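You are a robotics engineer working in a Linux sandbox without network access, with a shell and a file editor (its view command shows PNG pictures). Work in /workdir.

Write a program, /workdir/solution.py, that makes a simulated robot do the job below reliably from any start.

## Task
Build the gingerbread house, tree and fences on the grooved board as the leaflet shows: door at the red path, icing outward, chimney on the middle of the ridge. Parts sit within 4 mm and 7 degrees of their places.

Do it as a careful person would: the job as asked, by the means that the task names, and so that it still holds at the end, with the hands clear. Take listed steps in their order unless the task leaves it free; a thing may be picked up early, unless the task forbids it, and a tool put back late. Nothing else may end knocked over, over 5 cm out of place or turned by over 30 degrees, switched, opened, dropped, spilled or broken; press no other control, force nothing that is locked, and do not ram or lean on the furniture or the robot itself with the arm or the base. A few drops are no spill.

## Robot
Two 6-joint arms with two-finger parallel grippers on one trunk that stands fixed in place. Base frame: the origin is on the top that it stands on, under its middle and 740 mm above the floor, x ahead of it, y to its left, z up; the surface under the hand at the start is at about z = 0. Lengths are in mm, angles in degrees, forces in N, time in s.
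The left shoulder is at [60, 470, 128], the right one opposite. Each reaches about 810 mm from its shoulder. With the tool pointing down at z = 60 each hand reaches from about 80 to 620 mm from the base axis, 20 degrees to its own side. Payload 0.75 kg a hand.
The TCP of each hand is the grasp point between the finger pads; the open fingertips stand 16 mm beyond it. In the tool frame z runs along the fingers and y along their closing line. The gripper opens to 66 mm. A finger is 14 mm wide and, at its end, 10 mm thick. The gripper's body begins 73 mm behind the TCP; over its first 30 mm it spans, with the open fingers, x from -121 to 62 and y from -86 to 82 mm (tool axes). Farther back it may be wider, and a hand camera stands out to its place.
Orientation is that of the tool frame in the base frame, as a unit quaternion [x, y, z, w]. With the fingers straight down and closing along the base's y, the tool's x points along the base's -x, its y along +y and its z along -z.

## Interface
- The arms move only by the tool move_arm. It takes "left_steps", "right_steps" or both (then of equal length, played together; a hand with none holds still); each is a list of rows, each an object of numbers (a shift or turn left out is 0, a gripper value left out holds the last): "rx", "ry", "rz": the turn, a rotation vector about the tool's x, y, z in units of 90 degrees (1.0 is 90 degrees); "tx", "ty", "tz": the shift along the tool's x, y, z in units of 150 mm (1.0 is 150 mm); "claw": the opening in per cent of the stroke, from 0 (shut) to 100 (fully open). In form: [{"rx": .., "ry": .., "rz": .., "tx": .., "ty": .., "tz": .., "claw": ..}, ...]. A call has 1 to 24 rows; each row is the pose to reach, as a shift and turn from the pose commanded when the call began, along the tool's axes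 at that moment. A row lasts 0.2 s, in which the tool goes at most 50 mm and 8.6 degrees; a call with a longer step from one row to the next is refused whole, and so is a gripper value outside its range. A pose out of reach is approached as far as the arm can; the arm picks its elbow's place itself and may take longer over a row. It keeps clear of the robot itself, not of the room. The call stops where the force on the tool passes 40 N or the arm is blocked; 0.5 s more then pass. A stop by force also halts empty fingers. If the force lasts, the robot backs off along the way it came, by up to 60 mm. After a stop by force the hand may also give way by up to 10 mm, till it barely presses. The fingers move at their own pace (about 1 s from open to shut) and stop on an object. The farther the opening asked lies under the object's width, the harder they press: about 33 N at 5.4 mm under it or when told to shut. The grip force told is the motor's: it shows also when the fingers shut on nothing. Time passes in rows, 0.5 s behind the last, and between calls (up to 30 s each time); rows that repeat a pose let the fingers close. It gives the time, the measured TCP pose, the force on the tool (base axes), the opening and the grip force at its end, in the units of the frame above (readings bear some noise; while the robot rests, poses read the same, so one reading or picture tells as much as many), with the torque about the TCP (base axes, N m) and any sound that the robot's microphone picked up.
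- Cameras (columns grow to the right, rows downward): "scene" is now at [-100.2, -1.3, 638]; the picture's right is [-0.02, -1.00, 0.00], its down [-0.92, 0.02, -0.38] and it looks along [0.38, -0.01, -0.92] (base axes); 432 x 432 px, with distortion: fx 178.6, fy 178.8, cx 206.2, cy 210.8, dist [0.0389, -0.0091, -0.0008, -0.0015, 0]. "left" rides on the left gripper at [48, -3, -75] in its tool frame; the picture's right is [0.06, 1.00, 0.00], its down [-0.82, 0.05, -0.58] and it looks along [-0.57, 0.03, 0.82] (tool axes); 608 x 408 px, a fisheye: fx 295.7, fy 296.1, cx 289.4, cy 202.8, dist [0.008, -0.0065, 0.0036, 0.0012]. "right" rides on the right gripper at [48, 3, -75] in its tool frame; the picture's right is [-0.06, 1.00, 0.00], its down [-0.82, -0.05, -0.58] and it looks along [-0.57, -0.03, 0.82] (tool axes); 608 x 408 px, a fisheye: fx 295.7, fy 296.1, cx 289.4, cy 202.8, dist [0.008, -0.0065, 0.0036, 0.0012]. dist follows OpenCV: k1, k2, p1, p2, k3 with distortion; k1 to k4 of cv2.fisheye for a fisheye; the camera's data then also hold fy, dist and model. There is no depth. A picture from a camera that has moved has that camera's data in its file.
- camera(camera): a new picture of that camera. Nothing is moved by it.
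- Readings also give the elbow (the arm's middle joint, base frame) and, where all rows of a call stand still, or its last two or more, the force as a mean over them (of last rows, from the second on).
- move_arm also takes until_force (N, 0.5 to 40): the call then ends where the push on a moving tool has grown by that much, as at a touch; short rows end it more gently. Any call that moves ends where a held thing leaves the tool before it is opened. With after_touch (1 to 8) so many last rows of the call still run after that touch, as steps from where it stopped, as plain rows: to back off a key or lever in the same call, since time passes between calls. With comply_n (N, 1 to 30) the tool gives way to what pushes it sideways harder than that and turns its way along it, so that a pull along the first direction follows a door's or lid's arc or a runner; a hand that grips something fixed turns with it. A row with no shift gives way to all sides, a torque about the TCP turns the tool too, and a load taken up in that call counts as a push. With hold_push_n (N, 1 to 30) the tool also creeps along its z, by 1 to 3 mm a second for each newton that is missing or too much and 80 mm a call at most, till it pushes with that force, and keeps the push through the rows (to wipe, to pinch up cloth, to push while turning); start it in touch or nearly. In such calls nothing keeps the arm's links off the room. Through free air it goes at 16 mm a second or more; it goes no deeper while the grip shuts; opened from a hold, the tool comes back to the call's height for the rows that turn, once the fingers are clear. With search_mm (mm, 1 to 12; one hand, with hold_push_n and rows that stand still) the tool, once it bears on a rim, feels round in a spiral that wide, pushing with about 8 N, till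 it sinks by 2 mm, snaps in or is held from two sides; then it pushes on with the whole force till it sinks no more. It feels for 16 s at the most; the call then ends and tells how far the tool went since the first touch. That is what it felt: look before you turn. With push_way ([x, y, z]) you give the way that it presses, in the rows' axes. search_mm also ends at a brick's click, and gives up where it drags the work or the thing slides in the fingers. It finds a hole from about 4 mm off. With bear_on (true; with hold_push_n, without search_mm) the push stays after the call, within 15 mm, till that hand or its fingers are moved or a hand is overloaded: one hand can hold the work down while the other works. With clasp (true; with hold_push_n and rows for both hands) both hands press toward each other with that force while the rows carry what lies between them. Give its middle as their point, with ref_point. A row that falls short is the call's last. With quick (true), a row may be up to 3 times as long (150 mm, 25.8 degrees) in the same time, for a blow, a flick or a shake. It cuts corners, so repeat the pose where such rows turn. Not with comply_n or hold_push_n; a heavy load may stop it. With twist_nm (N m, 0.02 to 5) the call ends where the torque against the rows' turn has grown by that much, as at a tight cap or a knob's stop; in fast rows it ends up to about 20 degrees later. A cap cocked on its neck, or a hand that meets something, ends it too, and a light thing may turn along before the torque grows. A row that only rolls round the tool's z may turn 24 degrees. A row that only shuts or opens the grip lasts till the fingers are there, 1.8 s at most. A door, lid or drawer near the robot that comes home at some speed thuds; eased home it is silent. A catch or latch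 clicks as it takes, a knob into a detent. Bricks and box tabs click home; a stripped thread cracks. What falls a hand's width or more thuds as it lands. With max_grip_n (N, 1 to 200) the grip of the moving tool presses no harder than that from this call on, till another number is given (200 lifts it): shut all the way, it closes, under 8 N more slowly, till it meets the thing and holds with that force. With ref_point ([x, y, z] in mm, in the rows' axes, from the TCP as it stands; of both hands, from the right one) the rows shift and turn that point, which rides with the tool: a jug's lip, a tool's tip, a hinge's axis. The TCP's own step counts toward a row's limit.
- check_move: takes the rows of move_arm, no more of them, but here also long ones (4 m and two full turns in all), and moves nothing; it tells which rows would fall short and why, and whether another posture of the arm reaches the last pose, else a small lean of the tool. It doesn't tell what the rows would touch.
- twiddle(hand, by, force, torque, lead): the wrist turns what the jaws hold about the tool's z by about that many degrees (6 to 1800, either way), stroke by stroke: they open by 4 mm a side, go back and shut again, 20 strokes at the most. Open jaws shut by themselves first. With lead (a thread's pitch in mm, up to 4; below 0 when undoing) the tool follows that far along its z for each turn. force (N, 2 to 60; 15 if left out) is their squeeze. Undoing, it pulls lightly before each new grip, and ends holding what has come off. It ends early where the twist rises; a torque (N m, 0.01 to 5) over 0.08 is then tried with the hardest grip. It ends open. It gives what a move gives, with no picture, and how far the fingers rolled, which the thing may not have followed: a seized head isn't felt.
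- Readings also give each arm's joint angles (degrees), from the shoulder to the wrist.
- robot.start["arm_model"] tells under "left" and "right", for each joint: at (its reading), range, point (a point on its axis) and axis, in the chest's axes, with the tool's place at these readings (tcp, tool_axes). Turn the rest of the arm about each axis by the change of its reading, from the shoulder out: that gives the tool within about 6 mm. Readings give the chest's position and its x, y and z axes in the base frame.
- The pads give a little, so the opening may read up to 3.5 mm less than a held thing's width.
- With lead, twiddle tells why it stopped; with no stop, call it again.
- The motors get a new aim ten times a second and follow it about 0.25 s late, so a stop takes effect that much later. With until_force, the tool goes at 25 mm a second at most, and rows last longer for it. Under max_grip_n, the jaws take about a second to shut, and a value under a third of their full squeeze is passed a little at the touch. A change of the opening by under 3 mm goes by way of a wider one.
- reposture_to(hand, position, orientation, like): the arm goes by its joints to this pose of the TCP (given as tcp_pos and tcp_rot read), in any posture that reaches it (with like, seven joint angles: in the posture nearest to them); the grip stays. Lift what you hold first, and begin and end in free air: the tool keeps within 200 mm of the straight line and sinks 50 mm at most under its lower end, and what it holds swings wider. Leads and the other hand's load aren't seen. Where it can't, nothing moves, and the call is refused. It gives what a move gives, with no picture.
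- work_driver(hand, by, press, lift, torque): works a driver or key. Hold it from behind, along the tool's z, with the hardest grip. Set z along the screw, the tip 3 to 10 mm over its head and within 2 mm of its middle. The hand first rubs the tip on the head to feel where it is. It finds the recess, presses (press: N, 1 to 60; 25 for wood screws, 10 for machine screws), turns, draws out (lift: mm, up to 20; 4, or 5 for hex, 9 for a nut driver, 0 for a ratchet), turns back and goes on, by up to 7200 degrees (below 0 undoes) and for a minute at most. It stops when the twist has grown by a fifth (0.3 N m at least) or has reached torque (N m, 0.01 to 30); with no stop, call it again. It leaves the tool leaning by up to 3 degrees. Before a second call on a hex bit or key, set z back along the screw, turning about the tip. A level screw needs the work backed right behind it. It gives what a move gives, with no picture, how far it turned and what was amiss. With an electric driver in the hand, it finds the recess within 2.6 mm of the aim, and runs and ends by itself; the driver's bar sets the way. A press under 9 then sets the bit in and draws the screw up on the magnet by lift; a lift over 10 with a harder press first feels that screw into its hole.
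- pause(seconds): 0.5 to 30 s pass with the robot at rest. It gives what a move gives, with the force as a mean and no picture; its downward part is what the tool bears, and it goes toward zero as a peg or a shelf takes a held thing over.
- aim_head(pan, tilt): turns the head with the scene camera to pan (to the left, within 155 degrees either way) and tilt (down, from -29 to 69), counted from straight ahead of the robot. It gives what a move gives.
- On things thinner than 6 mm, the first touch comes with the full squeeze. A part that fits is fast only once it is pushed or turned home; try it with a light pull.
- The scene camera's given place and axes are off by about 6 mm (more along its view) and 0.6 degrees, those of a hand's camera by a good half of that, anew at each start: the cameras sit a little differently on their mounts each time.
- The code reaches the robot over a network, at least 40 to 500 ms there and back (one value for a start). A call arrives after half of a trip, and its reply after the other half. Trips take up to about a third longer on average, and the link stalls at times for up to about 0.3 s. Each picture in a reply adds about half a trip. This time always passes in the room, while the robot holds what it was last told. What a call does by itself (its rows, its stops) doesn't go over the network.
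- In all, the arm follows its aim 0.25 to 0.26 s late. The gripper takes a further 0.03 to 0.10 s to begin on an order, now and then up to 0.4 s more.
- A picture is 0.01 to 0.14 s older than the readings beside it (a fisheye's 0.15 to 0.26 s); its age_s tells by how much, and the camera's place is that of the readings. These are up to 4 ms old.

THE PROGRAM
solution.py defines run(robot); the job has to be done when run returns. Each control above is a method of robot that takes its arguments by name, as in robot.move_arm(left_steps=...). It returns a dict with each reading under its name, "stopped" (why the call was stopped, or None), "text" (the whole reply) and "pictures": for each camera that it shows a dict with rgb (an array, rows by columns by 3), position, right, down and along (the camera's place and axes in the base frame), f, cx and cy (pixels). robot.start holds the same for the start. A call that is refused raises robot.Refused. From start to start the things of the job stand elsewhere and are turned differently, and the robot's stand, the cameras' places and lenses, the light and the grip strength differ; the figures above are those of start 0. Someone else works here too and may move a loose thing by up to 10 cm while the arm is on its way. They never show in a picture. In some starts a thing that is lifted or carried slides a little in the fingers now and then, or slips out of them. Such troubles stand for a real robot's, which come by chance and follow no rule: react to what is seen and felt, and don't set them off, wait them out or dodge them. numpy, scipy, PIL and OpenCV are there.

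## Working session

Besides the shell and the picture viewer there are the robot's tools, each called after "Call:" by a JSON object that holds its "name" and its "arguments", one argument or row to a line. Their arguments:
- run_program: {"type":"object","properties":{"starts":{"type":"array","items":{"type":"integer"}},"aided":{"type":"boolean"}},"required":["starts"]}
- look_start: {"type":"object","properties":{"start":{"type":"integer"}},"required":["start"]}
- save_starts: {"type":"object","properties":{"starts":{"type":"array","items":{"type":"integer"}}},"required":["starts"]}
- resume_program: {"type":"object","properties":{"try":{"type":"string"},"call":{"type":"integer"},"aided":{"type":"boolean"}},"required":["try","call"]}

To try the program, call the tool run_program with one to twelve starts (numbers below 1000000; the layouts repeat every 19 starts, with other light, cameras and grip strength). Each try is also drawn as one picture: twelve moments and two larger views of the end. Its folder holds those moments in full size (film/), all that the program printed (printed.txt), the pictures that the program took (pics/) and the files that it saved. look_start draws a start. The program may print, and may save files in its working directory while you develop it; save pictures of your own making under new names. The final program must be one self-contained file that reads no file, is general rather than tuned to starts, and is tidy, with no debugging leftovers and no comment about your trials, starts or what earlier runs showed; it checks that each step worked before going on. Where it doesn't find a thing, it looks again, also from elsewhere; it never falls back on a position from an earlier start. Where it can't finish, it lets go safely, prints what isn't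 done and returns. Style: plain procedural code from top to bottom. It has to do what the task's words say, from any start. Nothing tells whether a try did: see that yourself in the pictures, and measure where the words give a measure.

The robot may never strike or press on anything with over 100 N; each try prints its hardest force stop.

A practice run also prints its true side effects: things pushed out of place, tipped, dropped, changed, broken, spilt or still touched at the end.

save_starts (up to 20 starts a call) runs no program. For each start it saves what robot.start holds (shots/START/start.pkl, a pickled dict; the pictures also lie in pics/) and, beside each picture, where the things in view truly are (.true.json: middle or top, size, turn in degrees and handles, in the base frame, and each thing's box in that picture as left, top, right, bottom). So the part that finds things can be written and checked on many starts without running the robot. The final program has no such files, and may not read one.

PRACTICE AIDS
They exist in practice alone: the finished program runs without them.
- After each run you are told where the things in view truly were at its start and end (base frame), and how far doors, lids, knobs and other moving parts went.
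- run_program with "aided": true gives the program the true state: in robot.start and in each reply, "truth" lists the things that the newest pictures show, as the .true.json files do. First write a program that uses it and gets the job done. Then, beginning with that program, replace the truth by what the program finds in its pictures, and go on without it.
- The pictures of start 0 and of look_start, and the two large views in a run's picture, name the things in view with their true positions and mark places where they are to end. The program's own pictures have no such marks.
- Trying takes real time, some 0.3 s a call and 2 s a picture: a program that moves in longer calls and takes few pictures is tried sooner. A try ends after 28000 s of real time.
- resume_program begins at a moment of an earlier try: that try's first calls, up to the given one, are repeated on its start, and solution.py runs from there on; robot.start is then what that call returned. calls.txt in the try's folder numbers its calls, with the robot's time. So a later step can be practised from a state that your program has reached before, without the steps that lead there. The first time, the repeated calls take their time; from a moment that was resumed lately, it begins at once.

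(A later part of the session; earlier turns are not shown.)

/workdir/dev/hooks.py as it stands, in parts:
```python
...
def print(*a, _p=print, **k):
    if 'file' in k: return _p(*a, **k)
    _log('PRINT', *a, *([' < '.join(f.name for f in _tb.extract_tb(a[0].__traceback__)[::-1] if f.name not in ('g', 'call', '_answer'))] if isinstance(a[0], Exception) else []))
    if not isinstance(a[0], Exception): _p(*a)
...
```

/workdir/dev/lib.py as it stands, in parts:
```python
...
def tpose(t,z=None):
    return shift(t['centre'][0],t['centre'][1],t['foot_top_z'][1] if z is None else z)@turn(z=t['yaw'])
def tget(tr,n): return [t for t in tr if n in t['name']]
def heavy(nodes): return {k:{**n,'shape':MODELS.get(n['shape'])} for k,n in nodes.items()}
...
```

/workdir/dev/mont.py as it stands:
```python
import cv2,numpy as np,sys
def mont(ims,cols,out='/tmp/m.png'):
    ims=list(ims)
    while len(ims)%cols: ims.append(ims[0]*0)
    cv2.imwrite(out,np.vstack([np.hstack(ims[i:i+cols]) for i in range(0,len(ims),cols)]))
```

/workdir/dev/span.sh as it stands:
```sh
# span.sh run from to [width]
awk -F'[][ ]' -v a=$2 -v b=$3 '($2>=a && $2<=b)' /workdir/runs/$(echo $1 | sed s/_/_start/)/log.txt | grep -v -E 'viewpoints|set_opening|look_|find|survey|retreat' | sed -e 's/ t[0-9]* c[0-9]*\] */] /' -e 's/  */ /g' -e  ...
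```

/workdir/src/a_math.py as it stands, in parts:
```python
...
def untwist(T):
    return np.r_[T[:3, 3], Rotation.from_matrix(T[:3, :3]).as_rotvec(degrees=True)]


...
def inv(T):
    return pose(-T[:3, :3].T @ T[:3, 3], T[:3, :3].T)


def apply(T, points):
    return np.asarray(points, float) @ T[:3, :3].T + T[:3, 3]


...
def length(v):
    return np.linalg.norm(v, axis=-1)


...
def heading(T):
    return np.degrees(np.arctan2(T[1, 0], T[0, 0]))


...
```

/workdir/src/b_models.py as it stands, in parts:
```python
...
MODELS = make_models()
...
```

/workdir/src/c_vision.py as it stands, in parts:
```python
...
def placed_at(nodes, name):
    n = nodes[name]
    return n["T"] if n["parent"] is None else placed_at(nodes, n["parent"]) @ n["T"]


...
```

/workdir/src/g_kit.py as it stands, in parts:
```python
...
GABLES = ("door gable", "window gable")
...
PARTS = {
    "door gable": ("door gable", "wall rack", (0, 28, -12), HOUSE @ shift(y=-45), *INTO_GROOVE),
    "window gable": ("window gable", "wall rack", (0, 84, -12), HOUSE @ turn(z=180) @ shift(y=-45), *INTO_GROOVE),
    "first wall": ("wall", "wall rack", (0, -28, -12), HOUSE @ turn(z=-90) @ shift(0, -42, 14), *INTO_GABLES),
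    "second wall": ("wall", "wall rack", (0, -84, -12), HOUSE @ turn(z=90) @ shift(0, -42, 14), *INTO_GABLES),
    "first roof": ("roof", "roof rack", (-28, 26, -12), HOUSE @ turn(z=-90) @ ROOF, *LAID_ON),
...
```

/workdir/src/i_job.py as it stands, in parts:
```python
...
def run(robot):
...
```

```bash
cd /workdir; cat src/h_looking.py
```

```text
# ---------------------------------------------------------------- looking

SCENE = {}
NOWHERE = shift(z=-5000)
ROUGH, STALE = 12, 1  # the doubt in a thing's place, in mm, if it was seen only from afar, or before a trouble
SIGHTINGS = 6
SEARCH_SPOTS = ((450, -380), (400, 0), (420, 350), (250, -300), (220, 250), (550, -130), (550, 170))
NEAR_SEARCH, WIDE_SEARCH = (8, 4, 2, 1.5), (15, 8, 4, 2, 1.5)  # pixels, in each round of a fit


def family(name):
    """A thing and all that stands on it."""
    return [other for other, n in WORLD.items() if n["shape"] and name in lineage(WORLD, other)]


def company(name, base):
    """A part and the family of the thing that it stands on or goes to."""
    return [name] + [other for other in family(base) if other != name]


def set_down(name, T, sigma=LOOSE_SIGMA):
    """The nodes that make a thing stand loose at T."""
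    spot = shift(*T[:2, 3])
    return {name + " spot": node(spot, sigma=sigma), name: node(inv(spot) @ T, name + " spot", WORLD[name]["shape"])}


def take_view(source):
    """A new picture of the scene's camera or a hand's, in which the arms are masked out."""
    own = ARMS.get(source)
    view = make_view(SCENE["robot"].camera(camera=source)["pictures"][source], (own or SCENE)["tint"])
    if own:
        WORLD[source + " eye"] = node(camera_mount(own), source)
    for arm in ARMS.values():
        if arm is own:
            hide_boxes(view, finger_boxes(arm["opening"]), inv(camera_mount(arm)), 7)
        else:
            hide_boxes(view, arm_boxes(arm, arm["q"], arm["opening"]), inv(placed_at(WORLD, source + " eye")), 5)
    return {source + " eye": view}


def likely_places(name, views):
    """Where a loose thing may stand, going by the colours in one picture; best first."""
    (eye, view), members = *views.items(), family(name)
    if name not in LOOSE:
        raise Trouble(f"the {name} is lost")
    if name == "leaflet":
        return [T for T, score in [hunt_leaflet(view, placed_at(WORLD, eye))] if score > 0.17]
    pieces = [(WORLD[m]["shape"], inv(placed_at(WORLD, name)) @ placed_at(WORLD, m)) for m in members]
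    known = solids({**WORLD, **{m: dict(WORLD[m], shape=None) for m in members}})
    found = hunt(view, placed_at(WORLD, eye), pieces, *LOOSE[name], known)
    return [T for gain, T in found if gain > max(0.03, found[0][0] / 2)]


def survey(names):
    """Finds things roughly in a picture of the scene's camera; what it does not show to have moved keeps its pose."""
    for arm in ARMS.values():
        go_to_rest(arm)
    views = take_view("scene")
    for name in names:
        places, middle = likely_places(name, views), WORLD[name]["shape"]["box"].mean(0)
        moved = all(length(apply(T, middle) - apply(placed_at(WORLD, name), middle)) > 20 for T in places[:3])
        if places and (moved or doubt(name) == ROUGH):
            WORLD.update(set_down(name, places[0]))
            WORLD[name + " spot"]["doubt"] = ROUGH


def agrees(nodes, tracked, share):
    """Whether that share of the edges was found: of a part that is named first, and of the rest."""
    counts = np.array([(nodes[name]["matched"], nodes[name]["shown"]) for name in tracked])
    return all(group[:, 0].sum() + 8 >= share * group[:, 1].sum() for group in np.split(counts, [tracked[0] in PARTS]))


def best_fit(views, tracked, guesses, reaches, least, enough=0.8):
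    """Fits from the present poses and, till enough of the edges bear a fit out, from each guess at some of them."""
    def matched(nodes):
        return sum(nodes[name]["matched"] for name in tracked)

    for name, n in WORLD.items():
        if name.endswith(" spot"):
            n["T"] = shift(*n["T"][:2, 3]) @ turn(z=heading(n["T"]))
        n["T"] = n.get("home", n["T"])
    best = fit(WORLD, views, tracked, reaches)
    for guess in guesses:
        if agrees(best, tracked, enough) and matched(best) >= least:
            break
        nodes = fit({**WORLD, **guess}, views, tracked, WIDE_SEARCH)
        best = nodes if matched(nodes) > matched(best) + 6 else best
    if not agrees(best, tracked, 0.6) or matched(best) < least:
        raise Unseen(f"the pictures don't show the {tracked[0]} where it should be")
    return best


def jiggled(name, steps):
    """Guesses at a node's pose, each off by one of the steps either way."""
    return [{name: dict(WORLD[name], T=WORLD[name]["T"] @ twist(sign * np.array(step)))}
            for step in steps for sign in (1, -1)]


def observe(arms, tracked):
    """Fits things to new pictures of the hands' cameras. The first hand's pose is taken as it is read."""
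    first = arms[0]
    WORLD[first["hand"]], WORLD[first["other"]]["sigma"] = node(true_tool(first)), HAND_SIGMA
    views = {eye: view for arm in arms for eye, view in take_view(arm["hand"]).items()}
    links = {link for name in tracked for link in lineage(WORLD, name)}
    steps = {first["other"]: STRAYS, "grip": SLIDES, **{thing + " spot": SHOVES for thing in LOOSE}}
    guesses = [guess for link in steps if link in links for guess in jiggled(link, steps[link])]
    WORLD.update(best_fit(views, tracked, [{}] + guesses, NEAR_SEARCH, 0))


def move_to_view(arm, choices):
    """Goes to the first viewpoint that there is a way to; tells whether there was one."""
    for _, _, q in choices[:8]:
        if find_way(arm, q, 15):
            travel(arm, q, STROKE)
            return True
    return False


def aim_camera(arm, name, cost, margin=35):
    other = ARMS[arm["other"]]
    if not move_to_view(arm, viewpoints(arm, WORLD, [name], "eye", surroundings(arm),
                                        arm_boxes(other, other["q"], other["opening"]), cost, 8, margin)):
        raise Unseen(f"the {arm['hand']} hand finds no place to look at the {name} from")


def refind(arm, name, sigma):
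    """Fits a loose thing to a new picture of a hand's camera, searching all of the picture if need be."""
    views = take_view(arm["hand"])

    def guesses():
        yield from (set_down(name, T, sigma) for T in likely_places(name, views)[:5])

    WORLD[arm["hand"]], WORLD[name + " spot"]["sigma"] = node(true_tool(arm)), sigma
    nodes = best_fit(views, family(name), guesses(), WIDE_SEARCH, 25, np.inf if name in PARTS else 0.8)
    nodes[name + " spot"].update(sigma=LOOSE_SIGMA, doubt=0)
    return nodes


def sight_board(arm):
    """Looks at the board from a new posture and corrects both arms' errors by it."""
    seen = np.array([q for q, _, _ in arm["sightings"]] or [arm["q"] + 1000])

    def cost(postures, stands, cameras):
        novelty = length((postures[:, None] - seen) * (1, 1, 1, 0.7, 1, 0.4)).min(1).clip(None, 150)
        return np.where((stands[:, 1] > 40) & (stands[:, 2] > 200), -novelty / 8 - stands[:, 1] / 12, np.inf)

    aim_camera(arm, "board", cost, 55)
    nodes = refind(arm, "board", UNCALIBRATED_SIGMA)
    board, spot = placed_at(nodes, "board"), nodes["board spot"]
    to_board = np.kron(np.eye(2), nodes["board"]["T"][:3, :3].T)
    doubt = np.linalg.inv(spot["information"] + 1e-3 * np.eye(6)) + np.diag([0.4] * 3 + [0.1] * 3) ** 2
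    arm["sightings"].append((arm["q"], inv(placed_at(nodes, arm["hand"] + " eye")) @ board @ shift(z=-20),
                             np.linalg.cholesky(np.linalg.inv(to_board @ doubt @ to_board.T)).T))
    foot, misfit = adjust(list(ARMS.values()), shift(*board[:2, 3]) @ turn(z=heading(board)))
    WORLD.update(set_down("board", foot @ shift(z=20)), **{hand: node(true_tool(a)) for hand, a in ARMS.items()})
    if misfit > 2.5:
        for a in ARMS.values():
            a.update(sightings=[], errors=np.zeros(18))
        raise Trouble("the board was moved while it was being measured")


def calibrate():
    """Learns from views of the board how far the arms and the scene's camera are off their readings."""
    for arm in ARMS.values():
        while len(arm["sightings"]) < SIGHTINGS:
            sight_board(arm)
        go_to_rest(arm)
    nodes = {**WORLD, "board spot": dict(WORLD["board spot"], sigma=None),
             "scene eye": dict(WORLD["scene eye"], sigma=3 * HAND_SIGMA)}
    nodes = fit(nodes, take_view("scene"), ["board"], (6, 4, 2, 1.5))
    if agrees(nodes, ["board"], 0.55) and nodes["board"]["matched"] > 25:
        WORLD["scene eye"] = node(nodes["scene eye"]["T"])


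def free_arm_near(name):
    place = placed_at(WORLD, name)[:3, 3]
    return min(ARMS.values(), key=lambda arm: length(arm["shoulder"] - place) + 1000 * len(held_by(arm["hand"])))


def look_closely(name, height):
    arm, nearest = free_arm_near(name), 250 if doubt(name) == ROUGH else 0

    def cost(postures, stands, cameras):
        return np.where(stands[:, 2] > nearest, abs(postures - arm["q"]).max(1) / 20 + abs(stands[:, 1] - height) / 5, np.inf)

    if not holder():
        go_to_rest(ARMS[arm["other"]])
    aim_camera(arm, name, cost)
    WORLD.update(refind(arm, name, 2 * LOOSE_SIGMA if arm["sightings"] else UNCALIBRATED_SIGMA))


def find(name):
    """Fits a loose thing from near by: where it is believed to be, or else wherever a search of the table shows it."""
    def places():
        yield placed_at(WORLD, name)
        survey([name])
        yield placed_at(WORLD, name)
        yield from (shift(*spot) @ LOOSE[name][0][0] for spot in SEARCH_SPOTS)

    for T in places():
        if T[2, 3] > -100:
            known = doubt(name) == STALE
            WORLD.update(set_down(name, T))
            WORLD[name + " spot"]["doubt"] = STALE if known else ROUGH
            try:
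                look_closely(name, 58)
                if gap(T, placed_at(WORLD, name))[0] > 40 or name in PARTS:
                    look_closely(name, 78)
                return
            except Unseen:
                WORLD.update(set_down(name, NOWHERE))
    raise Unseen(f"the {name} is nowhere to be seen")
```

```bash
cd /workdir; grep -E 'fit#(5[5-9]|6[0-3]) ' runs/017_start45/log.txt | sed 's/.*fit#/#/; s/ OK.*|//' | cut -c1-200; python3 - <<'E'
exec(open('/workdir/dev/lib.py').read())
for n in range(55,64):
    d=pickle.load(open(f'runs/017_start45/fit{n:03d}.pkl','rb')); N=heavy(d['after']); B=placed_at(N,'board')
    s=f'{n} board {B[:3,3]} {heading(B):.1f} '
    for p in ('door gable','window gable','first wall','second wall'):
        g=PARTS[p][3]; G=PARTS['second wall'][3]
        s+=' '+p[:2]+str(untwist(inv(G)@inv(B)@placed_at(N,p)@inv(g)@G))
    print(s)
    print('     truth', [(t['name'][:12],t['centre'],t.get('yaw')) for t in d['truth'] if 'board' in t['name'] or 'gable' in t['name'] or 'wall' in t['name'] and 'rack' not in t['name']])
E
```

```text
#55 board spot[-0.3  0.5 -0.1  0.   0.1  0.5] right[-0.6 -2.1  0.5 -0.7  0.2 -0.3] grip[ 1.5  0.2 -0.3 -0.2 -0.5  0.1]
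#56 board spot[-0.2 -2.2 -0.6 -0.2  0.1 -0.1] right[ 2.1 -0.3 -0.5  0.3  0.1  0.1] grip[-0.6  0.  -0.4 -0.   0.5 -0. ]
#57 board spot[-0.7  1.4 -0.8 -0.   0.1 -0. ] right[ 0.8  0.2  1.4 -0.2 -0.1  0.2] grip[ 0.2  0.2 -0.3 -0.5  0.2 -0.2]
#58 board spot[ 0.1 -0.4 -0.4  0.2  0.1  0.1] right[ 1.  -0.5 -0.6 -0.1 -0.   0. ] grip[-0.   0.2  0.5 -1.4 -0.2  0.2]
#59 board spot[-0.2 -0.2 -0.4  0.4  0.1 -0.1] right[ 0.9 -0.7  0.  -0.2 -0.1  0.1] grip[-0.8  0.1  0.2 -0.6  0.2  0.2]
#60 board spot[ 0.  -0.6  0.4  0.1  0.5  0.4] right[-0.1 -0.  -0.5 -0.1  0.1 -0.2] grip[ 0.8  0.2 -0.3 -0.7 -0.3  0.2]
#61 board spot[-0.  -0.8  1.4 -0.2  0.6  0.1] right[ 1.2 -0.4  1.  -0.1 -0.3 -0.3] grip[ 0.7  0.   0.1 -0.7 -0.9  0.2]
#62 board spot[ 0.3 -1.8  3.  -0.3  0.4  0.1] right[ 0.2 -1.   0.5 -0.2 -0.   0.2] grip[-0.5 -0.   0.4 -0.1 -0.8  0. ]
#63 board spot[ 0.2  0.8  2.7 -0.5  0.9  0.3] right[ 1.  -0.7 -1.  -0.1 -0.2 -0.8] grip[ 0.9 -0.  -0.1  0.3 -0.5  0. ]
55 board [281.73 -49.31  19.91] 91.2  do[-0.24 -0.52 -0.11  0.1  -0.51 -0.31] wi[-0.03 -0.63 -0.98 -0.11 -0.58  0.01] fi[-1.14 -0.56 -0.07 -0.15  1.18  0.06] se[ 13.56 -39.68 176.07  -0.17   0.74  -0.01]
     truth [('grooved whit', [277.0, -52.0, 10.0], 91.0), ('gingerbread ', [298.0, -91.0, 76.0], 91.0), ('gingerbread ', [209.0, -92.0, 76.0], -89.0), ('gingerbread ', [239.0, -10.0, 225.0], -179.0), ('gingerbread ', [254.0, -133.0, 48.0], 1.0)]
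56 board [281.57 -51.41  19.36] 91.1  do[-0.28 -0.69 -0.22  0.24 -0.33 -0.33] wi[-0.09 -0.34 -0.94 -0.14 -0.44 -0.1 ] fi[-1.03 -0.54  0.3  -0.43  1.28  0.02] se[-0.06  0.39 97.35  0.2  -0.3  -0.08]
     truth [('grooved whit', [277.0, -52.0, 10.0], 91.0), ('gingerbread ', [298.0, -91.0, 76.0], 91.0), ('gingerbread ', [209.0, -92.0, 76.0], -89.0), ('gingerbread ', [253.0, -51.0, 145.0], -179.0), ('gingerbread ', [254.0, -133.0, 48.0], 1.0)]
57 board [280.86 -50.06  19.18] 91.0  do[-0.29 -0.71 -0.17  0.26 -0.32 -0.32] wi[-0.08 -0.32 -0.95 -0.14 -0.5  -0.1 ] fi[-1.06 -0.56  0.25 -0.42  1.25  0.05] se[-0.78  0.92 74.69  0.43 -0.15  0.41]
     truth [('grooved whit', [277.0, -52.0, 10.0], 91.0), ('gingerbread ', [298.0, -91.0, 76.0], 91.0), ('gingerbread ', [209.0, -92.0, 76.0], -89.0), ('gingerbread ', [254.0, -51.0, 124.0], -179.0), ('gingerbread ', [254.0, -133.0, 48.0], 1.0)]
58 board [280.97 -50.52  19.62] 91.1  do[-0.23  0.05 -0.6   0.24  0.15 -0.24] wi[ 0.07  0.09 -0.25 -0.15  0.4  -0.03] fi[-0.7  -0.07  0.48 -0.57  1.22  0.09] se[-1.91 -1.45 44.23 -0.75  0.46 -0.09]
     truth [('grooved whit', [277.0, -52.0, 10.0], 91.0), ('gingerbread ', [298.0, -92.0, 76.0], 91.0), ('gingerbread ', [208.0, -93.0, 76.0], -89.0), ('gingerbread ', [254.0, -50.0, 93.0], -179.0), ('gingerbread ', [254.0, -134.0, 48.0], 1.0)]
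59 board [280.79 -50.81  19.64] 91.0  do[-0.17  0.04 -0.99  0.25  0.69 -0.33] wi[ 0.32 -0.31  0.2  -0.11  0.94 -0.06] fi[ 0.13  0.4  -0.71  0.49  1.36  0.16] se[-1.83 -1.85 45.66  0.04 -1.43  0.03]
     truth [('grooved whit', [277.0, -52.0, 10.0], 91.0), ('gingerbread ', [297.0, -92.0, 76.0], 91.0), ('gingerbread ', [207.0, -94.0, 77.0], -89.0), ('gingerbread ', [254.0, -50.0, 95.0], -179.0), ('gingerbread ', [253.0, -135.0, 48.0], 1.0)]
60 board [280.99 -51.31  20.39] 91.4  do[-0.25 -0.04 -0.66  0.24  0.05 -0.26] wi[ 0.4  -0.94  0.   -0.07  0.61  0.11] fi[-0.13  0.17 -1.55  0.89  1.27  0.18] se[-2.2  -2.66 30.34 -1.37 -0.65 -0.43]
     truth [('grooved whit', [277.0, -52.0, 10.0], 91.0), ('gingerbread ', [298.0, -92.0, 76.0], 91.0), ('gingerbread ', [208.0, -94.0, 78.0], -89.0), ('gingerbread ', [255.0, -51.0, 80.0], -179.0), ('gingerbread ', [254.0, -135.0, 49.0], 1.0)]
61 board [281.03 -51.98  21.43] 91.5  do[ 0.16 -0.97 -1.06  0.34  0.83 -0.24] wi[ 0.32 -0.45 -0.34 -0.12  0.17  0.02] fi[-0.33 -0.11 -2.87  1.94  1.2   0.06] se[-3.52 -4.24 28.2  -0.52  0.83 -0.53]
     truth [('grooved whit', [277.0, -52.0, 10.0], 91.0), ('gingerbread ', [298.0, -91.0, 78.0], 91.0), ('gingerbread ', [209.0, -92.0, 79.0], -89.0), ('gingerbread ', [257.0, -49.0, 79.0], -179.0), ('gingerbread ', [254.0, -134.0, 51.0], 1.0)]
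62 board [281.28 -53.71  23.01] 91.5  do[ 0.26 -1.52 -0.33  0.37  0.48 -0.16] wi[ 0.21 -0.55 -0.93 -0.11 -0.56 -0.17] fi[-0.54  0.12 -1.22  0.63  1.36  0.13] se[-5.69 -5.49 28.8  -0.49  1.04 -0.51]
     truth [('grooved whit', [277.0, -53.0, 10.0], 91.0), ('gingerbread ', [299.0, -91.0, 82.0], 91.0), ('gingerbread ', [210.0, -92.0, 82.0], -89.0), ('gingerbread ', [258.0, -49.0, 82.0], -179.0), ('gingerbread ', [254.0, -134.0, 55.0], 1.0)]
63 board [281.65 -52.81  22.73] 91.9  do[-0.14 -1.08 -0.34  0.3  -0.14 -0.3 ] wi[ 0.15 -0.54 -0.91 -0.12 -0.54  0.01] fi[-0.15 -0.11 -2.48  1.84  1.45  0.15] se[-5.39 -4.44 29.86 -0.33  1.48 -0.8 ]
     truth [('grooved whit', [277.0, -53.0, 10.0], 91.0), ('gingerbread ', [300.0, -91.0, 79.0], 91.0), ('gingerbread ', [211.0, -92.0, 83.0], -89.0), ('gingerbread ', [259.0, -49.0, 82.0], -179.0), ('gingerbread ', [255.0, -134.0, 54.0], 1.0)]
```

```bash
cd /workdir; cat dev/check.py; python3 dev/check.py 016 2>&1 | cut -c1-260 | head -40; python3 dev/check.py 017 2>&1 | cut -c1-260 | head -60
```

```text
# check.py run...: true end places against the goals, and jumps of things between pictures
exec(open('/workdir/dev/lib.py').read())
KEY={'door gable':'door','window gable':'window','wall':'side wall','roof':'roof panel','chimney':'chimney','lower tree':'lower','upper tree':'upper','fence':'fence'}
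for r in sorted(sum((glob.glob(f'runs/{a}*') for a in sys.argv[1:]),[])):
    try: H=[h for h in pickle.load(open(r+'/truths.pkl','rb')) if h[1]]
    except Exception as e: print(r,'no truths'); continue
    last={}; jumps=[]; fin={}
    for c,tr in H:
        for t in tr:
            n=t['name']; t.setdefault('yaw',0)
            if any(w in n for w in ('board','rack','leaflet','shirt','chimney')):
                if n in last and (length(np.subtract(t['centre'],last[n]['centre']))>2.5 or abs((t['yaw']-last[n]['yaw']+180)%360-180)>2.5) and not ('chimney' in n and max(t['centre'][2],last[n]['centre'][2])>28): jumps.append('%s@%d %s'%(n.split()[-2][:4]+n.split()[-1][:3],c,np.r_[np.subtract(t['centre'],last[n]['centre']),t['yaw']-last[n]['yaw']].astype(int).tolist()))
                last[n]=t
    B=tpose(last['grooved white board']); out=[]
    seen=[t for c,tr in H[-1:] for t in tr]
    for name,(m,rack,at,goal,*_) in PARTS.items():
        G=B@goal; mid=apply(G,MODELS[m]['box'].mean(0))
        c=[t for t in seen if KEY[m] in t['name']] or [t for c,tr in H[-3:] for t in tr if KEY[m] in t['name']]
        if not c: out.append('?'); continue
        t=min(c,key=lambda t:length(t['centre']-mid)); per=180 if m in('chimney','upper tree','lower tree') else 360
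        d=length(t['centre']-mid); a=max(abs((t['yaw']-heading(G)+per/2)%per-per/2),abs(t['tilt']-(51.3 if m=='roof' else 0)))
        out.append('%.1f/%.0f'%(d,a) if d<15 else '-')
    L=open(r+'/log.txt').read().strip().split('\n')
    print(r[5:],L[-1].split(']')[0]+']',' '.join(out),'troubles',sum('PRINT' in l for l in L)-1,*jumps)
016_start38 [491 t1150 c385] 0.8/0 0.8/0 0.2/1 0.9/1 0.9/1 1.5/1 1.9/0 1.1/0 0.3/0 1.6/0 0.8/0 troubles 0
016_start43 [324 t955 c342] 1.4/0 2.2/0 2.1/1 - - - - - - - - troubles 7
016_start46 [595 t1513 c451] 0.7/0 1.2/0 0.5/0 1.3/0 0.8/1 1.1/1 2.0/0 1.5/1 1.4/1 0.9/0 0.8/0 troubles 1
016_start51 [525 t1216 c316] 0.7/0 1.2/0 1.2/0 1.2/0 2.6/1 2.9/1 1.2/0 1.9/0 1.9/0 1.0/0 0.9/0 troubles 0
017_start39 [1006 t2195 c763] 0.7/1 0.8/0 0.4/0 0.4/0 2.9/1 7.9/1 - - - - - troubles 8 gingchi@1004 [3, 0, -8, -171]
017_start41 [892 t1863 c544] 0.6/1 1.2/1 0.7/0 1.1/1 1.8/1 3.0/1 0.8/0 0.6/0 0.6/2 1.1/1 0.7/0 troubles 1
017_start42 [529 t1672 c734] 1.0/0 1.1/0 1.2/0 0.7/0 1.2/1 1.8/1 - - - - - troubles 7
017_start44 [726 t1740 c484] 1.0/0 1.0/0 0.6/0 0.9/1 3.0/1 2.3/1 3.0/0 1.0/0 1.0/0 0.7/0 0.6/0 troubles 1
017_start45 [672 t1677 c670] 14.5/6 - - - - - - - - - - troubles 7
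017_start49 [621 t1708 c514] 1.3/0 1.1/0 0.5/0 0.9/0 0.8/1 1.5/1 0.3/0 1.5/0 1.5/0 0.7/1 0.7/0 troubles 1
017_start55 [769 t2552 c1151] 0.8/0 0.7/0 0.3/0 1.1/1 1.2/1 0.6/1 1.1/0 1.3/1 1.3/2 0.8/1 1.3/1 troubles 5 houslea@228 [6, 3, 0, -1] houslea@524 [13, -1, 0, 2]
017_start62 [549 t1330 c425] 0.9/0 0.7/0 0.4/1 0.8/1 0.7/1 1.5/1 1.3/0 0.9/1 0.9/1 1.4/0 0.9/0 troubles 0
```

```bash
cd /workdir; cat > dev/vec.py <<'E'
# vec.py run...: true error vectors (part frame / board frame) of roofs and chimney, over time, and the program's estimates
exec(open('/workdir/dev/lib.py').read())
KEY={'roof':'roof panel','chimney':'chimney'}
for r in sorted(sum((glob.glob(f'runs/{a}*') for a in sys.argv[1:]),[])):
    try: H=[h for h in pickle.load(open(r+'/truths.pkl','rb')) if h[1]]
    except Exception as e: continue
    L=open(r+'/log.txt').read().split('\n'); print(r[5:])
    for name in ('first roof','second roof','chimney'):
        m,_,_,goal,*_=PARTS[name]; E=[]; B=None
        for c,tr in H:
            b=tget(tr,'grooved'); B=tpose(b[0]) if b else B
            if B is None: continue
            G=B@goal; mid=apply(G,MODELS[m]['box'].mean(0))
            for t in tget(tr,KEY[m]):
                e=G[:3,:3].T@(t['centre']-mid)
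                if length(e)<9: E.append((c,e))
        if not E: continue
        est=[l.split('deg')[1].strip() for l in L if 'misplacement '+name in l]
        print('  ',name[:6],'true',E[-1][1].round(1),'est',est[-1][:36] if est else '', 'n',len(est))
E
python3 dev/vec.py 016 017; sed -n 1,12p shots/0/pics/000_scene.true.json | cut -c1-600; python3 -c "
import json;d=json.load(open('shots/0/pics/000_scene.true.json'));print(d.keys());print([t for t in d['things'] if 'roof p' in t['name']][0])"
```

```text
016_start38
   first  true [-0.2 -0.9 -0.1] est [-0.5  0.8  0.9  0.1 -0.1 -0. ] n 4
   second true [-1.   0.5  1. ] est [-0.5  1.  -0.2  1.2  0.1  0. ] n 4
   chimne true [-1.   1.6  0.3] est [-0.2 -3.1  1.1 -1.4  0.1 -0.1] n 4
016_start43
016_start46
   first  true [-0.3  0.2  0.8] est [ 0.1  1.7  0.8  0.2 -0.1 -0.5] n 5
   second true [1.  0.  0.6] est [ 0.7  1.1 -0.2  0.2  0.  -0.1] n 5
   chimne true [ 0.2 -1.9  0.3] est [ 0.2  0.9  0.9 -2.  -1.   0.1] n 5
016_start51
   first  true [-2.5  0.3  0.8] est [-2.1  1.3  0.6  0.7  0.4 -0. ] n 4
   second true [ 2.8 -0.6  0.2] est [ 1.1  0.9  0.2  0.1  0.3 -0.3] n 4
   chimne true [ 0.7 -1.   0.3] est [ 0.6  0.5  1.3 -0.2  1.1  0.5] n 4
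017_start39
   first  true [2.7 0.3 0.9] est [ 0.7  1.4 -0.2  0.3 -0.3 -0.3] n 3
   second true [-7.9 -0.2  0.5] est [-0.7  1.6  0.2  0.7  0.  -0.8] n 3
017_start41
   first  true [ 1.8 -0.5  0.2] est [-0.2  0.7  0.6 -0.   0.1  0.4] n 5
   second true [-2.8  0.4  0.9] est [-0.5  1.5 -0.2  0.   0.1 -0. ] n 6
   chimne true [-0.3 -0.7  0.3] est [ 0.3 -0.5  0.  -0.3 -0.3  0.4] n 5
017_start42
   first  true [ 1.1 -0.3  0.4] est [ 0.4  1.2  0.5 -0.  -0.3 -0.1] n 3
   second true [-1.7  0.   0.6] est [-0.8  0.1 -0.6  0.4  0.1 -0.1] n 3
017_start44
   first  true [ 2.9 -0.9 -0.1] est [-0.5  0.9  0.3  0.3 -0.3 -0.2] n 4
   second true [-1.8  0.7  1.2] est [-0.6  1.4  0.3 -0.5  0.1  0. ] n 4
   chimne true [-0.6 -2.9  0.3] est [ 0.2 -1.5  0.2  0.4 -1.  -0.1] n 4
017_start45
017_start49
   first  true [-0.7 -0.3  0.4] est [ 0.2  1.  -0.4  0.6 -0.3 -0.2] n 7
   second true [1.2 0.4 0.9] est [0.5 1.4 1.4 0.1 0.4 1. ] n 7
   chimne true [ 0.2 -0.   0.3] est [-0.1  0.3  0.2  0.7 -0.5  1.1] n 7
017_start55
   first  true [ 1.1 -0.1  0.5] est [-0.4  1.4  1.   0.1  0.1  0.2] n 5
   second true [ 0.3 -0.1  0.6] est [0.3 0.9 0.3 0.8 0.1 0.4] n 6
   chimne true [0.2 1.1 0.3] est [ 0.5  1.5  0.8  1.  -0.1 -0.2] n 6
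017_start62
   first  true [-0.4 -0.2  0.5] est [ 0.3  0.8  0.7  0.1  0.1 -0.1] n 4
   second true [1.1 0.5 1. ] est [0.5 1.2 0.4 0.8 0.1 0. ] n 4
   chimne true [0.1 1.3 0.3] est [-0.5 -0.9  0.2 -0.1 -0.5 -0.2] n 4
{"time_s": 0.0, "things": [{"name": "grooved white board", "centre": [268.0, -4.0, 10.0], "size": [280.0, 200.0, 20.0], "yaw": -92.0, "tilt": 0, "foot_top_z": [0.0, 20.0], "box": [167, 163, 242, 210]}, {"name": "gingerbread gable with the door", "centre": [286.0, 284.0, 76.0], "size": [144.0, 7.0, 139.0], "yaw": -82.0, "tilt": 0, "foot_top_z": [6.0, 145.0], "box": [105, 160, 150, 185]}, {"name": "gingerbread gable with the window", "centre": [342.0, 292.0, 76.0], "size": [144.0, 7.0, 139.0], "yaw": -82.0, "tilt": 0, "foot_top_z": [6.0, 145.0], "box": [105, 146, 150, 171]}, {"name": "gingerbrea
dict_keys(['time_s', 'things'])
{'name': 'gingerbread roof panel', 'centre': [299.0, -256.0, 53.0], 'size': [124.0, 93.0, 25.0], 'yaw': -90.0, 'tilt': 90, 'foot_top_z': [6.0, 99.0], 'box': [251, 160, 291, 175]}
```

```bash
cd /workdir; cat > dev/hist2.py <<'E'
# hist2.py run: true board-frame errors of house parts over time (only changes)
exec(open('/workdir/dev/lib.py').read())
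KEY={'door gable':'door','window gable':'window','roof':'roof panel','chimney':'chimney'}
r='runs/'+sys.argv[1].replace('_','_start'); H=[h for h in pickle.load(open(r+'/truths.pkl','rb')) if h[1]]
cur={}; last=''; B=None
for c,tr in H:
    b=tget(tr,'grooved'); B=tpose(b[0]) if b else B
    if B is None: continue
    for name in ('door gable','window gable','first roof','second roof','chimney'):
        m,_,_,goal,*_=PARTS[name]; mid=apply(B@goal,MODELS[m]['box'].mean(0))
        for t in tget(tr,KEY[m]):
            e=B[:3,:3].T@(t['centre']-mid)
            if length(e)<9: cur[name]=e
    s=' '.join('%s%s'%(n[:2],e.round().astype(int) if 'gable' not in n else e[1].round(1)) for n,e in cur.items())
    if s!=last and 'first roof' in cur: print(c,s)
    last=s
E
for r in 017_44 017_41 016_51; do echo $r; python3 dev/hist2.py $r | head -24; grep -E '\] (place|let_go|inspect) .*(roof|chim|board)' runs/${r/_/_start}/log.txt | sed 's/ t[0-9]* c[0-9]*//' | tr '\n' ' '; echo; done
```

```text
017_44
427 do1.8 wi1.5 fi[-1  0  8]
430 do1.8 wi1.5 fi[-1 -1  7]
431 do1.8 wi1.5 fi[-1  0  7]
433 do1.8 wi1.5 fi[1 0 6]
434 do1.8 wi1.5 fi[0 0 6]
435 do1.8 wi1.5 fi[-2 -2  6]
436 do1.8 wi1.5 fi[-2  0  7]
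437 do1.8 wi1.5 fi[-1  1  8]
438 do1.8 wi1.5 fi[-1 -2  7]
439 do1.8 wi1.5 fi[-1 -1  0]
443 do1.8 wi1.5 fi[-1 -2  0]
468 do1.8 wi1.5 fi[-1 -2  0] se[0 1 8]
469 do1.8 wi1.5 fi[-1 -2  0] se[1 0 8]
472 do1.8 wi1.5 fi[-1 -2  0] se[1 0 2]
476 do0.8 wi1.5 fi[-1 -2  0] se[-1  0  0]
506 do0.8 wi1.5 fi[-1 -2  0] se[-1  0  0] ch[-1  0  7]
508 do0.8 wi1.5 fi[-1 -2  0] se[-1  0  0] ch[0 0 7]
509 do0.8 wi1.5 fi[-1 -2  0] se[-1  0  0] ch[-1  0  7]
511 do0.8 wi1.5 fi[-1 -2  0] se[-1  0  0] ch[ 0 -2  0]
514 do0.8 wi1.5 fi[-1 -2  0] se[-1  0  0] ch[ 0 -2  1]
515 do0.8 wi1.5 fi[-1 -2  0] se[-1  0  0] ch[ 0 -2  0]
546 do0.8 wi1.5 fi[-1 -2  0] se[-1 -1  0] ch[ 0 -2  0]
549 do0.8 wi0.5 fi[-1 -2  0] se[-1 -1  0] ch[ 0 -2  0]
574 do0.8 wi0.5 fi[-1 -2  0] se[-1 -1  0] ch[-1 -3  0]
[415] place right first roof [441] let_go right first roof [458] place right second roof [474] let_go right second roof [496] place right chimney [513] let_go right chimney [716] inspect board 
017_41
597 do1.0 wi0.5 fi[-1 -1  7]
600 do1.0 wi0.5 fi[ 1 -1  6]
601 do1.0 wi0.5 fi[-2  0  7]
602 do1.0 wi0.5 fi[-2 -1  8]
603 do1.0 wi0.5 fi[-1 -1  8]
604 do1.0 wi0.5 fi[-1 -2  8]
605 do1.0 wi0.5 fi[ 0 -1  8]
608 do1.0 wi0.5 fi[-2 -1  3]
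609 do1.0 wi0.5 fi[-1 -1  1]
610 do0.9 wi0.5 fi[-1 -1  1]
612 do0.9 wi1.5 fi[-1 -1  1]
613 do1.0 wi1.5 fi[ 0 -1  0]
637 do1.0 wi1.5 fi[ 0 -1  0] se[0 0 6]
638 do1.0 wi1.5 fi[ 0 -1  0] se[ 0 -2  6]
639 do1.0 wi1.5 fi[ 0 -1  0] se[ 1 -2  7]
643 do1.0 wi1.5 fi[ 0 -1  0] se[-1 -1  2]
649 do1.0 wi1.5 fi[ 0 -1  0] se[-1 -1  7]
654 do1.0 wi0.5 fi[ 0 -1  0] se[ 1 -2  2]
658 do1.0 wi0.5 fi[ 0 -1  0] se[-1 -2  0]
690 do1.0 wi0.5 fi[ 0 -1  0] se[-1 -2  0] ch[-2  0  7]
691 do1.0 wi0.5 fi[ 0 -1  0] se[-1 -2  0] ch[ 1 -2  7]
694 do1.0 wi0.5 fi[ 0 -1  0] se[-1 -2  0] ch[ 0 -1  2]
696 do1.0 wi0.5 fi[ 0 -1  0] se[-1 -2  0] ch[ 0 -1  1]
697 do1.0 wi0.5 fi[ 0 -1  0] se[-1 -2  0] ch[0 0 1]
[587] place right first roof [611] let_go right first roof [628] place right second roof [656] let_go right second roof [679] place right chimney [696] let_go right chimney [873] inspect board [884] inspect board 
016_51
283 do-2.5 wi-2.0 fi[-1  0  2]
284 do-2.5 wi-2.0 fi[-1  0  1]
287 do-1.5 wi-1.7 fi[0 0 0]
313 do-1.5 wi-1.7 fi[0 0 0] se[0 2 8]
315 do-1.5 wi-1.7 fi[0 0 0] se[0 1 8]
316 do-1.5 wi-1.7 fi[0 0 0] se[1 0 8]
317 do-1.5 wi-1.7 fi[0 0 0] se[0 0 7]
318 do-1.5 wi-1.7 fi[0 0 0] se[-1  0  7]
319 do-1.5 wi-1.7 fi[0 0 0] se[0 1 7]
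321 do-1.5 wi-1.7 fi[0 0 0] se[1 2 1]
322 do-1.5 wi-1.7 fi[0 0 0] se[1 1 1]
324 do-1.5 wi-1.7 fi[0 1 0] se[1 1 1]
325 do-1.5 wi-1.7 fi[0 1 0] se[0 1 0]
347 do-1.5 wi-1.7 fi[0 1 0] se[0 1 0] ch[ 1 -3  8]
350 do-1.5 wi-1.7 fi[0 1 0] se[0 1 0] ch[ 1 -4  6]
354 do-1.5 wi-1.7 fi[0 1 0] se[0 1 0] ch[ 2 -4  7]
355 do-1.5 wi-1.7 fi[0 1 0] se[0 1 0] ch[ 1 -3  2]
356 do-1.5 wi-1.7 fi[1 2 0] se[0 2 0] ch[ 1 -3  0]
359 do-1.2 wi-1.7 fi[1 2 0] se[0 2 0] ch[ 1 -3  1]
360 do-1.2 wi-1.7 fi[1 2 0] se[0 2 0] ch[ 0 -2  0]
428 do-1.2 wi-0.8 fi[1 2 0] se[0 2 0] ch[ 0 -2  0]
429 do-1.2 wi-0.8 fi[1 2 0] se[1 2 0] ch[ 0 -2  0]
443 do-0.3 wi-0.8 fi[1 2 0] se[1 2 0] ch[ 0 -2  0]
449 do-0.3 wi-0.8 fi[1 2 0] se[0 3 0] ch[ 0 -2  0]
[268] place right first roof [303] place right second roof [337] place right chimney [512] inspect board 
```

```bash
cd /workdir; cat > dev/lean.py <<'E'
exec(open('/workdir/dev/lib.py').read())
for r in sorted(sum((glob.glob(f'runs/{a}*') for a in sys.argv[1:]),[])):
    out={}
    for f in sorted(glob.glob(r+'/fit*.pkl')):
        d=pickle.load(open(f,'rb')); N=heavy(d['after']); n=d['tracked'][0]
        if n in ('first wall','second wall','first roof','second roof','chimney','upper tree') and 'board' in d['tracked'] and N[n]['parent']=='board' and n not in out:
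            B=placed_at(N,'board'); b=tget(d['truth'],'grooved')
            def dy(p,pt): return (apply(inv(B)@placed_at(N,p),pt)-apply(PARTS[p][3],pt))[1]
            s='%.1f,%.1f'%tuple(dy(g,(0,0,69.5)) for g in GABLES)
            if b:
                Bt=tpose(b[0]); e=[apply(inv(Bt),t['centre'])[1]-PARTS[g][3][1,3] for g in GABLES for t in tget(d['truth'],'with the '+g.split()[0])]
                s+='/'+','.join('%.1f'%x for x in e)
            if 'wall' in n: s+=' x%.1f'%dy(n,(0,0,14))
            out[n]=s
    print(r[5:].replace('_start','_'),' | '.join(n[:1]+n.split()[-1][:1]+' '+s for n,s in out.items()))
E
python3 dev/lean.py 016 017
```

```text
016_38 fw 0.2,1.2/-0.4,0.7 x0.8 | sw -0.3,-0.1/-0.4,-0.3 x-0.1 | fr 0.0,0.4/-0.4,-0.4 | sr 0.0,0.1/-0.4,-0.4 | cc 1.3,-0.1/-0.4,-0.4 | ut -0.3,0.4/-0.4,-0.4
016_43 fw -0.3,-0.2/0.3,-0.5 x0.9
016_46 fw 0.4,-0.1/-0.3,0.4 x0.3 | sw -0.1,-0.5/-0.3,-0.6 x-0.1 | fr -0.0,-0.2/-0.3,-0.4 | sr 0.0,-0.2/-0.3,-0.4 | cc -0.3,0.2/-0.3,-0.6 | ut -0.6,-0.4/-0.3,-0.4
016_51 fw 0.5,0.2/-0.3,0.2 x0.5 | sw -2.1,-1.1/-2.5,-2.0 x-0.2 | fr -0.9,-1.6/-1.5,-1.7 | sr -0.6,-1.6/-1.5,-1.7 | cc -0.2,-0.7/-1.2,-1.7 | ut 0.1,0.0/-0.3,-0.8
017_39 fw 0.0,-0.1/-0.5,-0.1 x0.1 | sw -0.1,0.6/-0.3,-0.1 x1.2 | fr 0.9,0.9/-0.3,-0.1 | sr 1.1,-0.1/-0.3,-0.1
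017_41 fw 0.1,-0.0/-1.0,-1.4 x1.2 | sw 1.9,1.9/1.0,0.5 x1.0 | fr 0.4,1.4/1.0,1.5 | sr 0.4,1.3/1.0,0.5 | cc 0.7,2.0/1.0,0.5 | ut -0.0,1.9/1.0,0.5
017_42 fw -0.3,-0.3/-0.8,-1.0 x-0.9 | sw -0.5,-0.6/-0.7,-0.9 x-0.5 | fr 0.4,-0.2/-0.7,-0.9 | sr 0.2,0.0/-0.7,-0.9
017_44 fw -0.2,-0.2/-0.3,-0.5 x-0.5 | sw 1.2,1.7/1.8,1.5 x0.7 | fr 1.0,1.2/1.8,1.5 | sr 1.7,0.7/0.8,1.5 | cc 0.8,0.9/0.8,1.5 | ut -0.3,1.0/0.8,0.5
017_45 fw -0.5,-0.9/-0.3,-1.3 x0.6 | sw 1.6,-0.5/-0.1,-0.1 x-0.7
017_49 fw 0.4,0.3/0.6,0.1 x0.5 | sw -1.6,-1.8/-1.4,-1.8 x0.1 | fr -1.0,-1.1/-1.4,-1.7 | sr -1.1,-1.5/-1.4,-1.7 | cc -0.7,-1.2/-1.4,-1.7 | ut -0.9,-0.1/-1.4,-0.7
017_55 fw 0.3,0.7/0.2,-0.0 x1.1 | sw 0.6,0.8/0.2,-0.0 x0.4 | fr 0.6,0.4/0.2,-0.0 | sr 0.6,0.4/0.2,-0.0 | cc 0.4,0.8/0.4,1.0 | ut 0.9,1.0/0.2,-0.0
017_62 fw 0.1,0.6/0.2,0.5 x1.3 | sw -1.6,-1.4/-1.9,-1.6 x1.2 | fr -0.5,-0.8/-0.9,-1.6 | sr -0.3,-0.5/-0.9,-0.6 | cc -0.3,0.1/0.1,0.4 | ut -0.3,0.3/0.1,0.4
```

```bash
cd /workdir; for r in runs/016_* runs/017_*; do echo ${r#runs/} $(grep -E 'sink .* (wall|upper tree)|place .* (wall|upper tree)' $r/log.txt | grep -v watch | head -24 | python3 -c "
import sys,re
o=[]
for l in sys.stdin:
    if ' place ' in l: o.append('||'+l.split()[-2][0]+l.split()[-1][0]); continue
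    m=re.search(r'-> (\w+) \[(.*)\] rocks (\d+)',l)
    if m: v=[float(x) for x in m[2].split()]; o.append('%s(%.1f,%.1f,%.0f)%s'%(m[1][0],*v[:3],'r'+m[3] if m[3]!='0' else ''))
print(' '.join(o))"); done
```

```text
016_start38 ||fw T(0.1,-0.7,-7) T(-0.3,-1.1,-8) T(0.6,-2.5,-8) T(0.1,-0.6,-0) ||sw T(-1.0,1.2,-9) T(-0.6,0.2,-7) T(0.4,0.5,-8) T(0.2,-0.0,1) ||ut T(-0.1,-0.3,-8) T(-0.8,-0.4,-5) T(0.3,1.3,-0)
016_start43 ||fw T(0.5,0.0,-8) T(-2.1,-1.2,-8) T(-1.6,-2.3,-9) T(-1.0,0.2,-0)r1
016_start46 ||fw T(1.1,0.4,-8) T(-0.7,-1.0,-8) T(-2.3,-1.0,-8) T(0.0,-0.3,-0) ||sw T(0.3,0.4,-8) T(1.0,-0.0,-7) T(1.5,0.8,-8) T(-0.0,-0.3,1) ||ut T(1.4,-1.3,-5) T(-1.3,0.8,-9) T(0.6,-0.6,0)
016_start51 ||fw T(-1.5,-0.6,-8) T(-0.4,-0.8,-7) T(-1.9,-0.9,-8) T(-0.2,0.4,-0) ||sw T(0.4,0.8,-10) T(-3.7,-0.7,-5)r2 T(1.2,1.5,-8) T(-0.0,0.2,0) ||ut T(-1.3,0.2,-5) T(-0.6,0.3,-4) T(0.8,-0.8,-0)r1 T(-1.5,0.1,-4) T(-0.2,0.1,-5) T(0.5,-0.8,-0)
017_start39 ||fw T(-0.7,1.1,-8) T(-1.3,-0.0,-8) T(1.6,-1.8,-6)r2 T(2.1,-0.6,1) ||sw T(0.1,0.6,-7) T(-0.6,-0.8,-8) T(-0.4,-0.1,-8) T(1.1,0.5,1)
017_start41 ||fw T(1.2,-1.7,-10) T(-0.7,-1.6,-8) T(-1.3,-1.9,-7) F(-0.1,-1.0,2)r3 T(0.1,-0.0,-9) T(-0.5,-1.8,-11) T(-0.7,-2.4,-7) T(-1.1,-1.5,1)r3 T(-0.5,0.3,-6) T(-2.3,-1.6,-8)r1 T(1.3,-4.3,-11) F(-0.6,-0.9,8)r3 ||ip ||fw T(-3.0,-1.1,-7) T(-5.2,-3.9,-4)r2 F(-5.7,-3.0,-3)r2 T(-2.6,0.2,-6)r1 T(-2.0,0.0,-1)r1 ||sw T(0.7,1.0,-7) T(0.9,-0.3,-7) T(1.4,-2.1,-7)
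017_start42 ||fw T(0.5,-0.4,-6) T(-0.2,-1.4,-7) F(-6.1,-1.3,-0)r2 T(-0.6,-0.8,-12)r1 T(-0.2,0.6,-2) ||sw T(-0.7,0.7,-6) T(-1.1,1.5,-9) T(-1.3,1.2,-7) T(0.4,-0.1,0)
017_start44 ||fw T(-0.1,0.7,-9) T(-1.4,-0.9,-8) T(-1.3,-0.3,-7) T(1.1,-0.7,-0) ||sw T(0.8,-0.1,-6) T(-0.5,-1.7,-9) T(1.1,-0.5,-4) T(0.9,-0.6,0)r1 ||ut T(-0.1,-0.3,-7) T(0.9,-0.6,-6) T(-1.1,0.5,1)r1
017_start45 ||fw T(0.1,-0.6,-9) T(0.0,-1.4,-8) T(-1.0,-1.9,-7) T(-1.3,-0.2,1) ||sw T(0.8,-1.5,-10) T(-4.0,-3.6,-13) F(-5.2,-2.4,-1)r2 F(-6.3,-3.6,-2)r2 F(-7.9,-5.1,-2)r2 T(1.0,0.3,-5) F(-1.5,1.9,22)r3 T(0.2,-1.8,-8) T(0.2,2.0,-10)r1 T(-0.4,-0.1,-4)r2 T(-0.3,2.7,1)r3 ||sb
017_start49 ||fw T(1.1,-0.6,-11) T(-0.2,-0.2,-7) T(-0.3,0.6,-6) T(0.2,-0.7,-1) ||sw T(-0.1,-0.5,-8) T(-1.2,-1.7,-8) T(0.6,-2.3,-9) T(1.1,-1.5,-1) ||ut T(-0.0,-2.0,-9) T(1.3,-2.7,-8) T(0.5,1.1,-1)
017_start55 ||fw T(1.0,-0.5,-7) T(-0.1,-1.8,-7) T(-0.5,-1.8,-7) T(-1.1,-2.1,-1) ||sw T(-0.7,2.1,-9) T(-1.0,0.8,-8) T(-0.3,0.7,-5) T(-0.4,-0.6,0) ||ut T(-0.2,0.2,-7) T(-1.6,-1.4,-8) T(1.5,1.0,0)
017_start62 ||fw T(0.8,0.2,-9) T(0.3,-0.7,-7) T(-0.5,-0.9,-7) T(-1.4,0.4,0)r1 ||sw T(-0.0,-0.6,-9) T(-1.1,0.1,-6) T(0.5,-0.2,-6) T(1.1,0.5,0) ||ut T(-0.6,-1.1,-8) T(-1.2,-1.9,-10) T(0.4,0.5,-0)
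```

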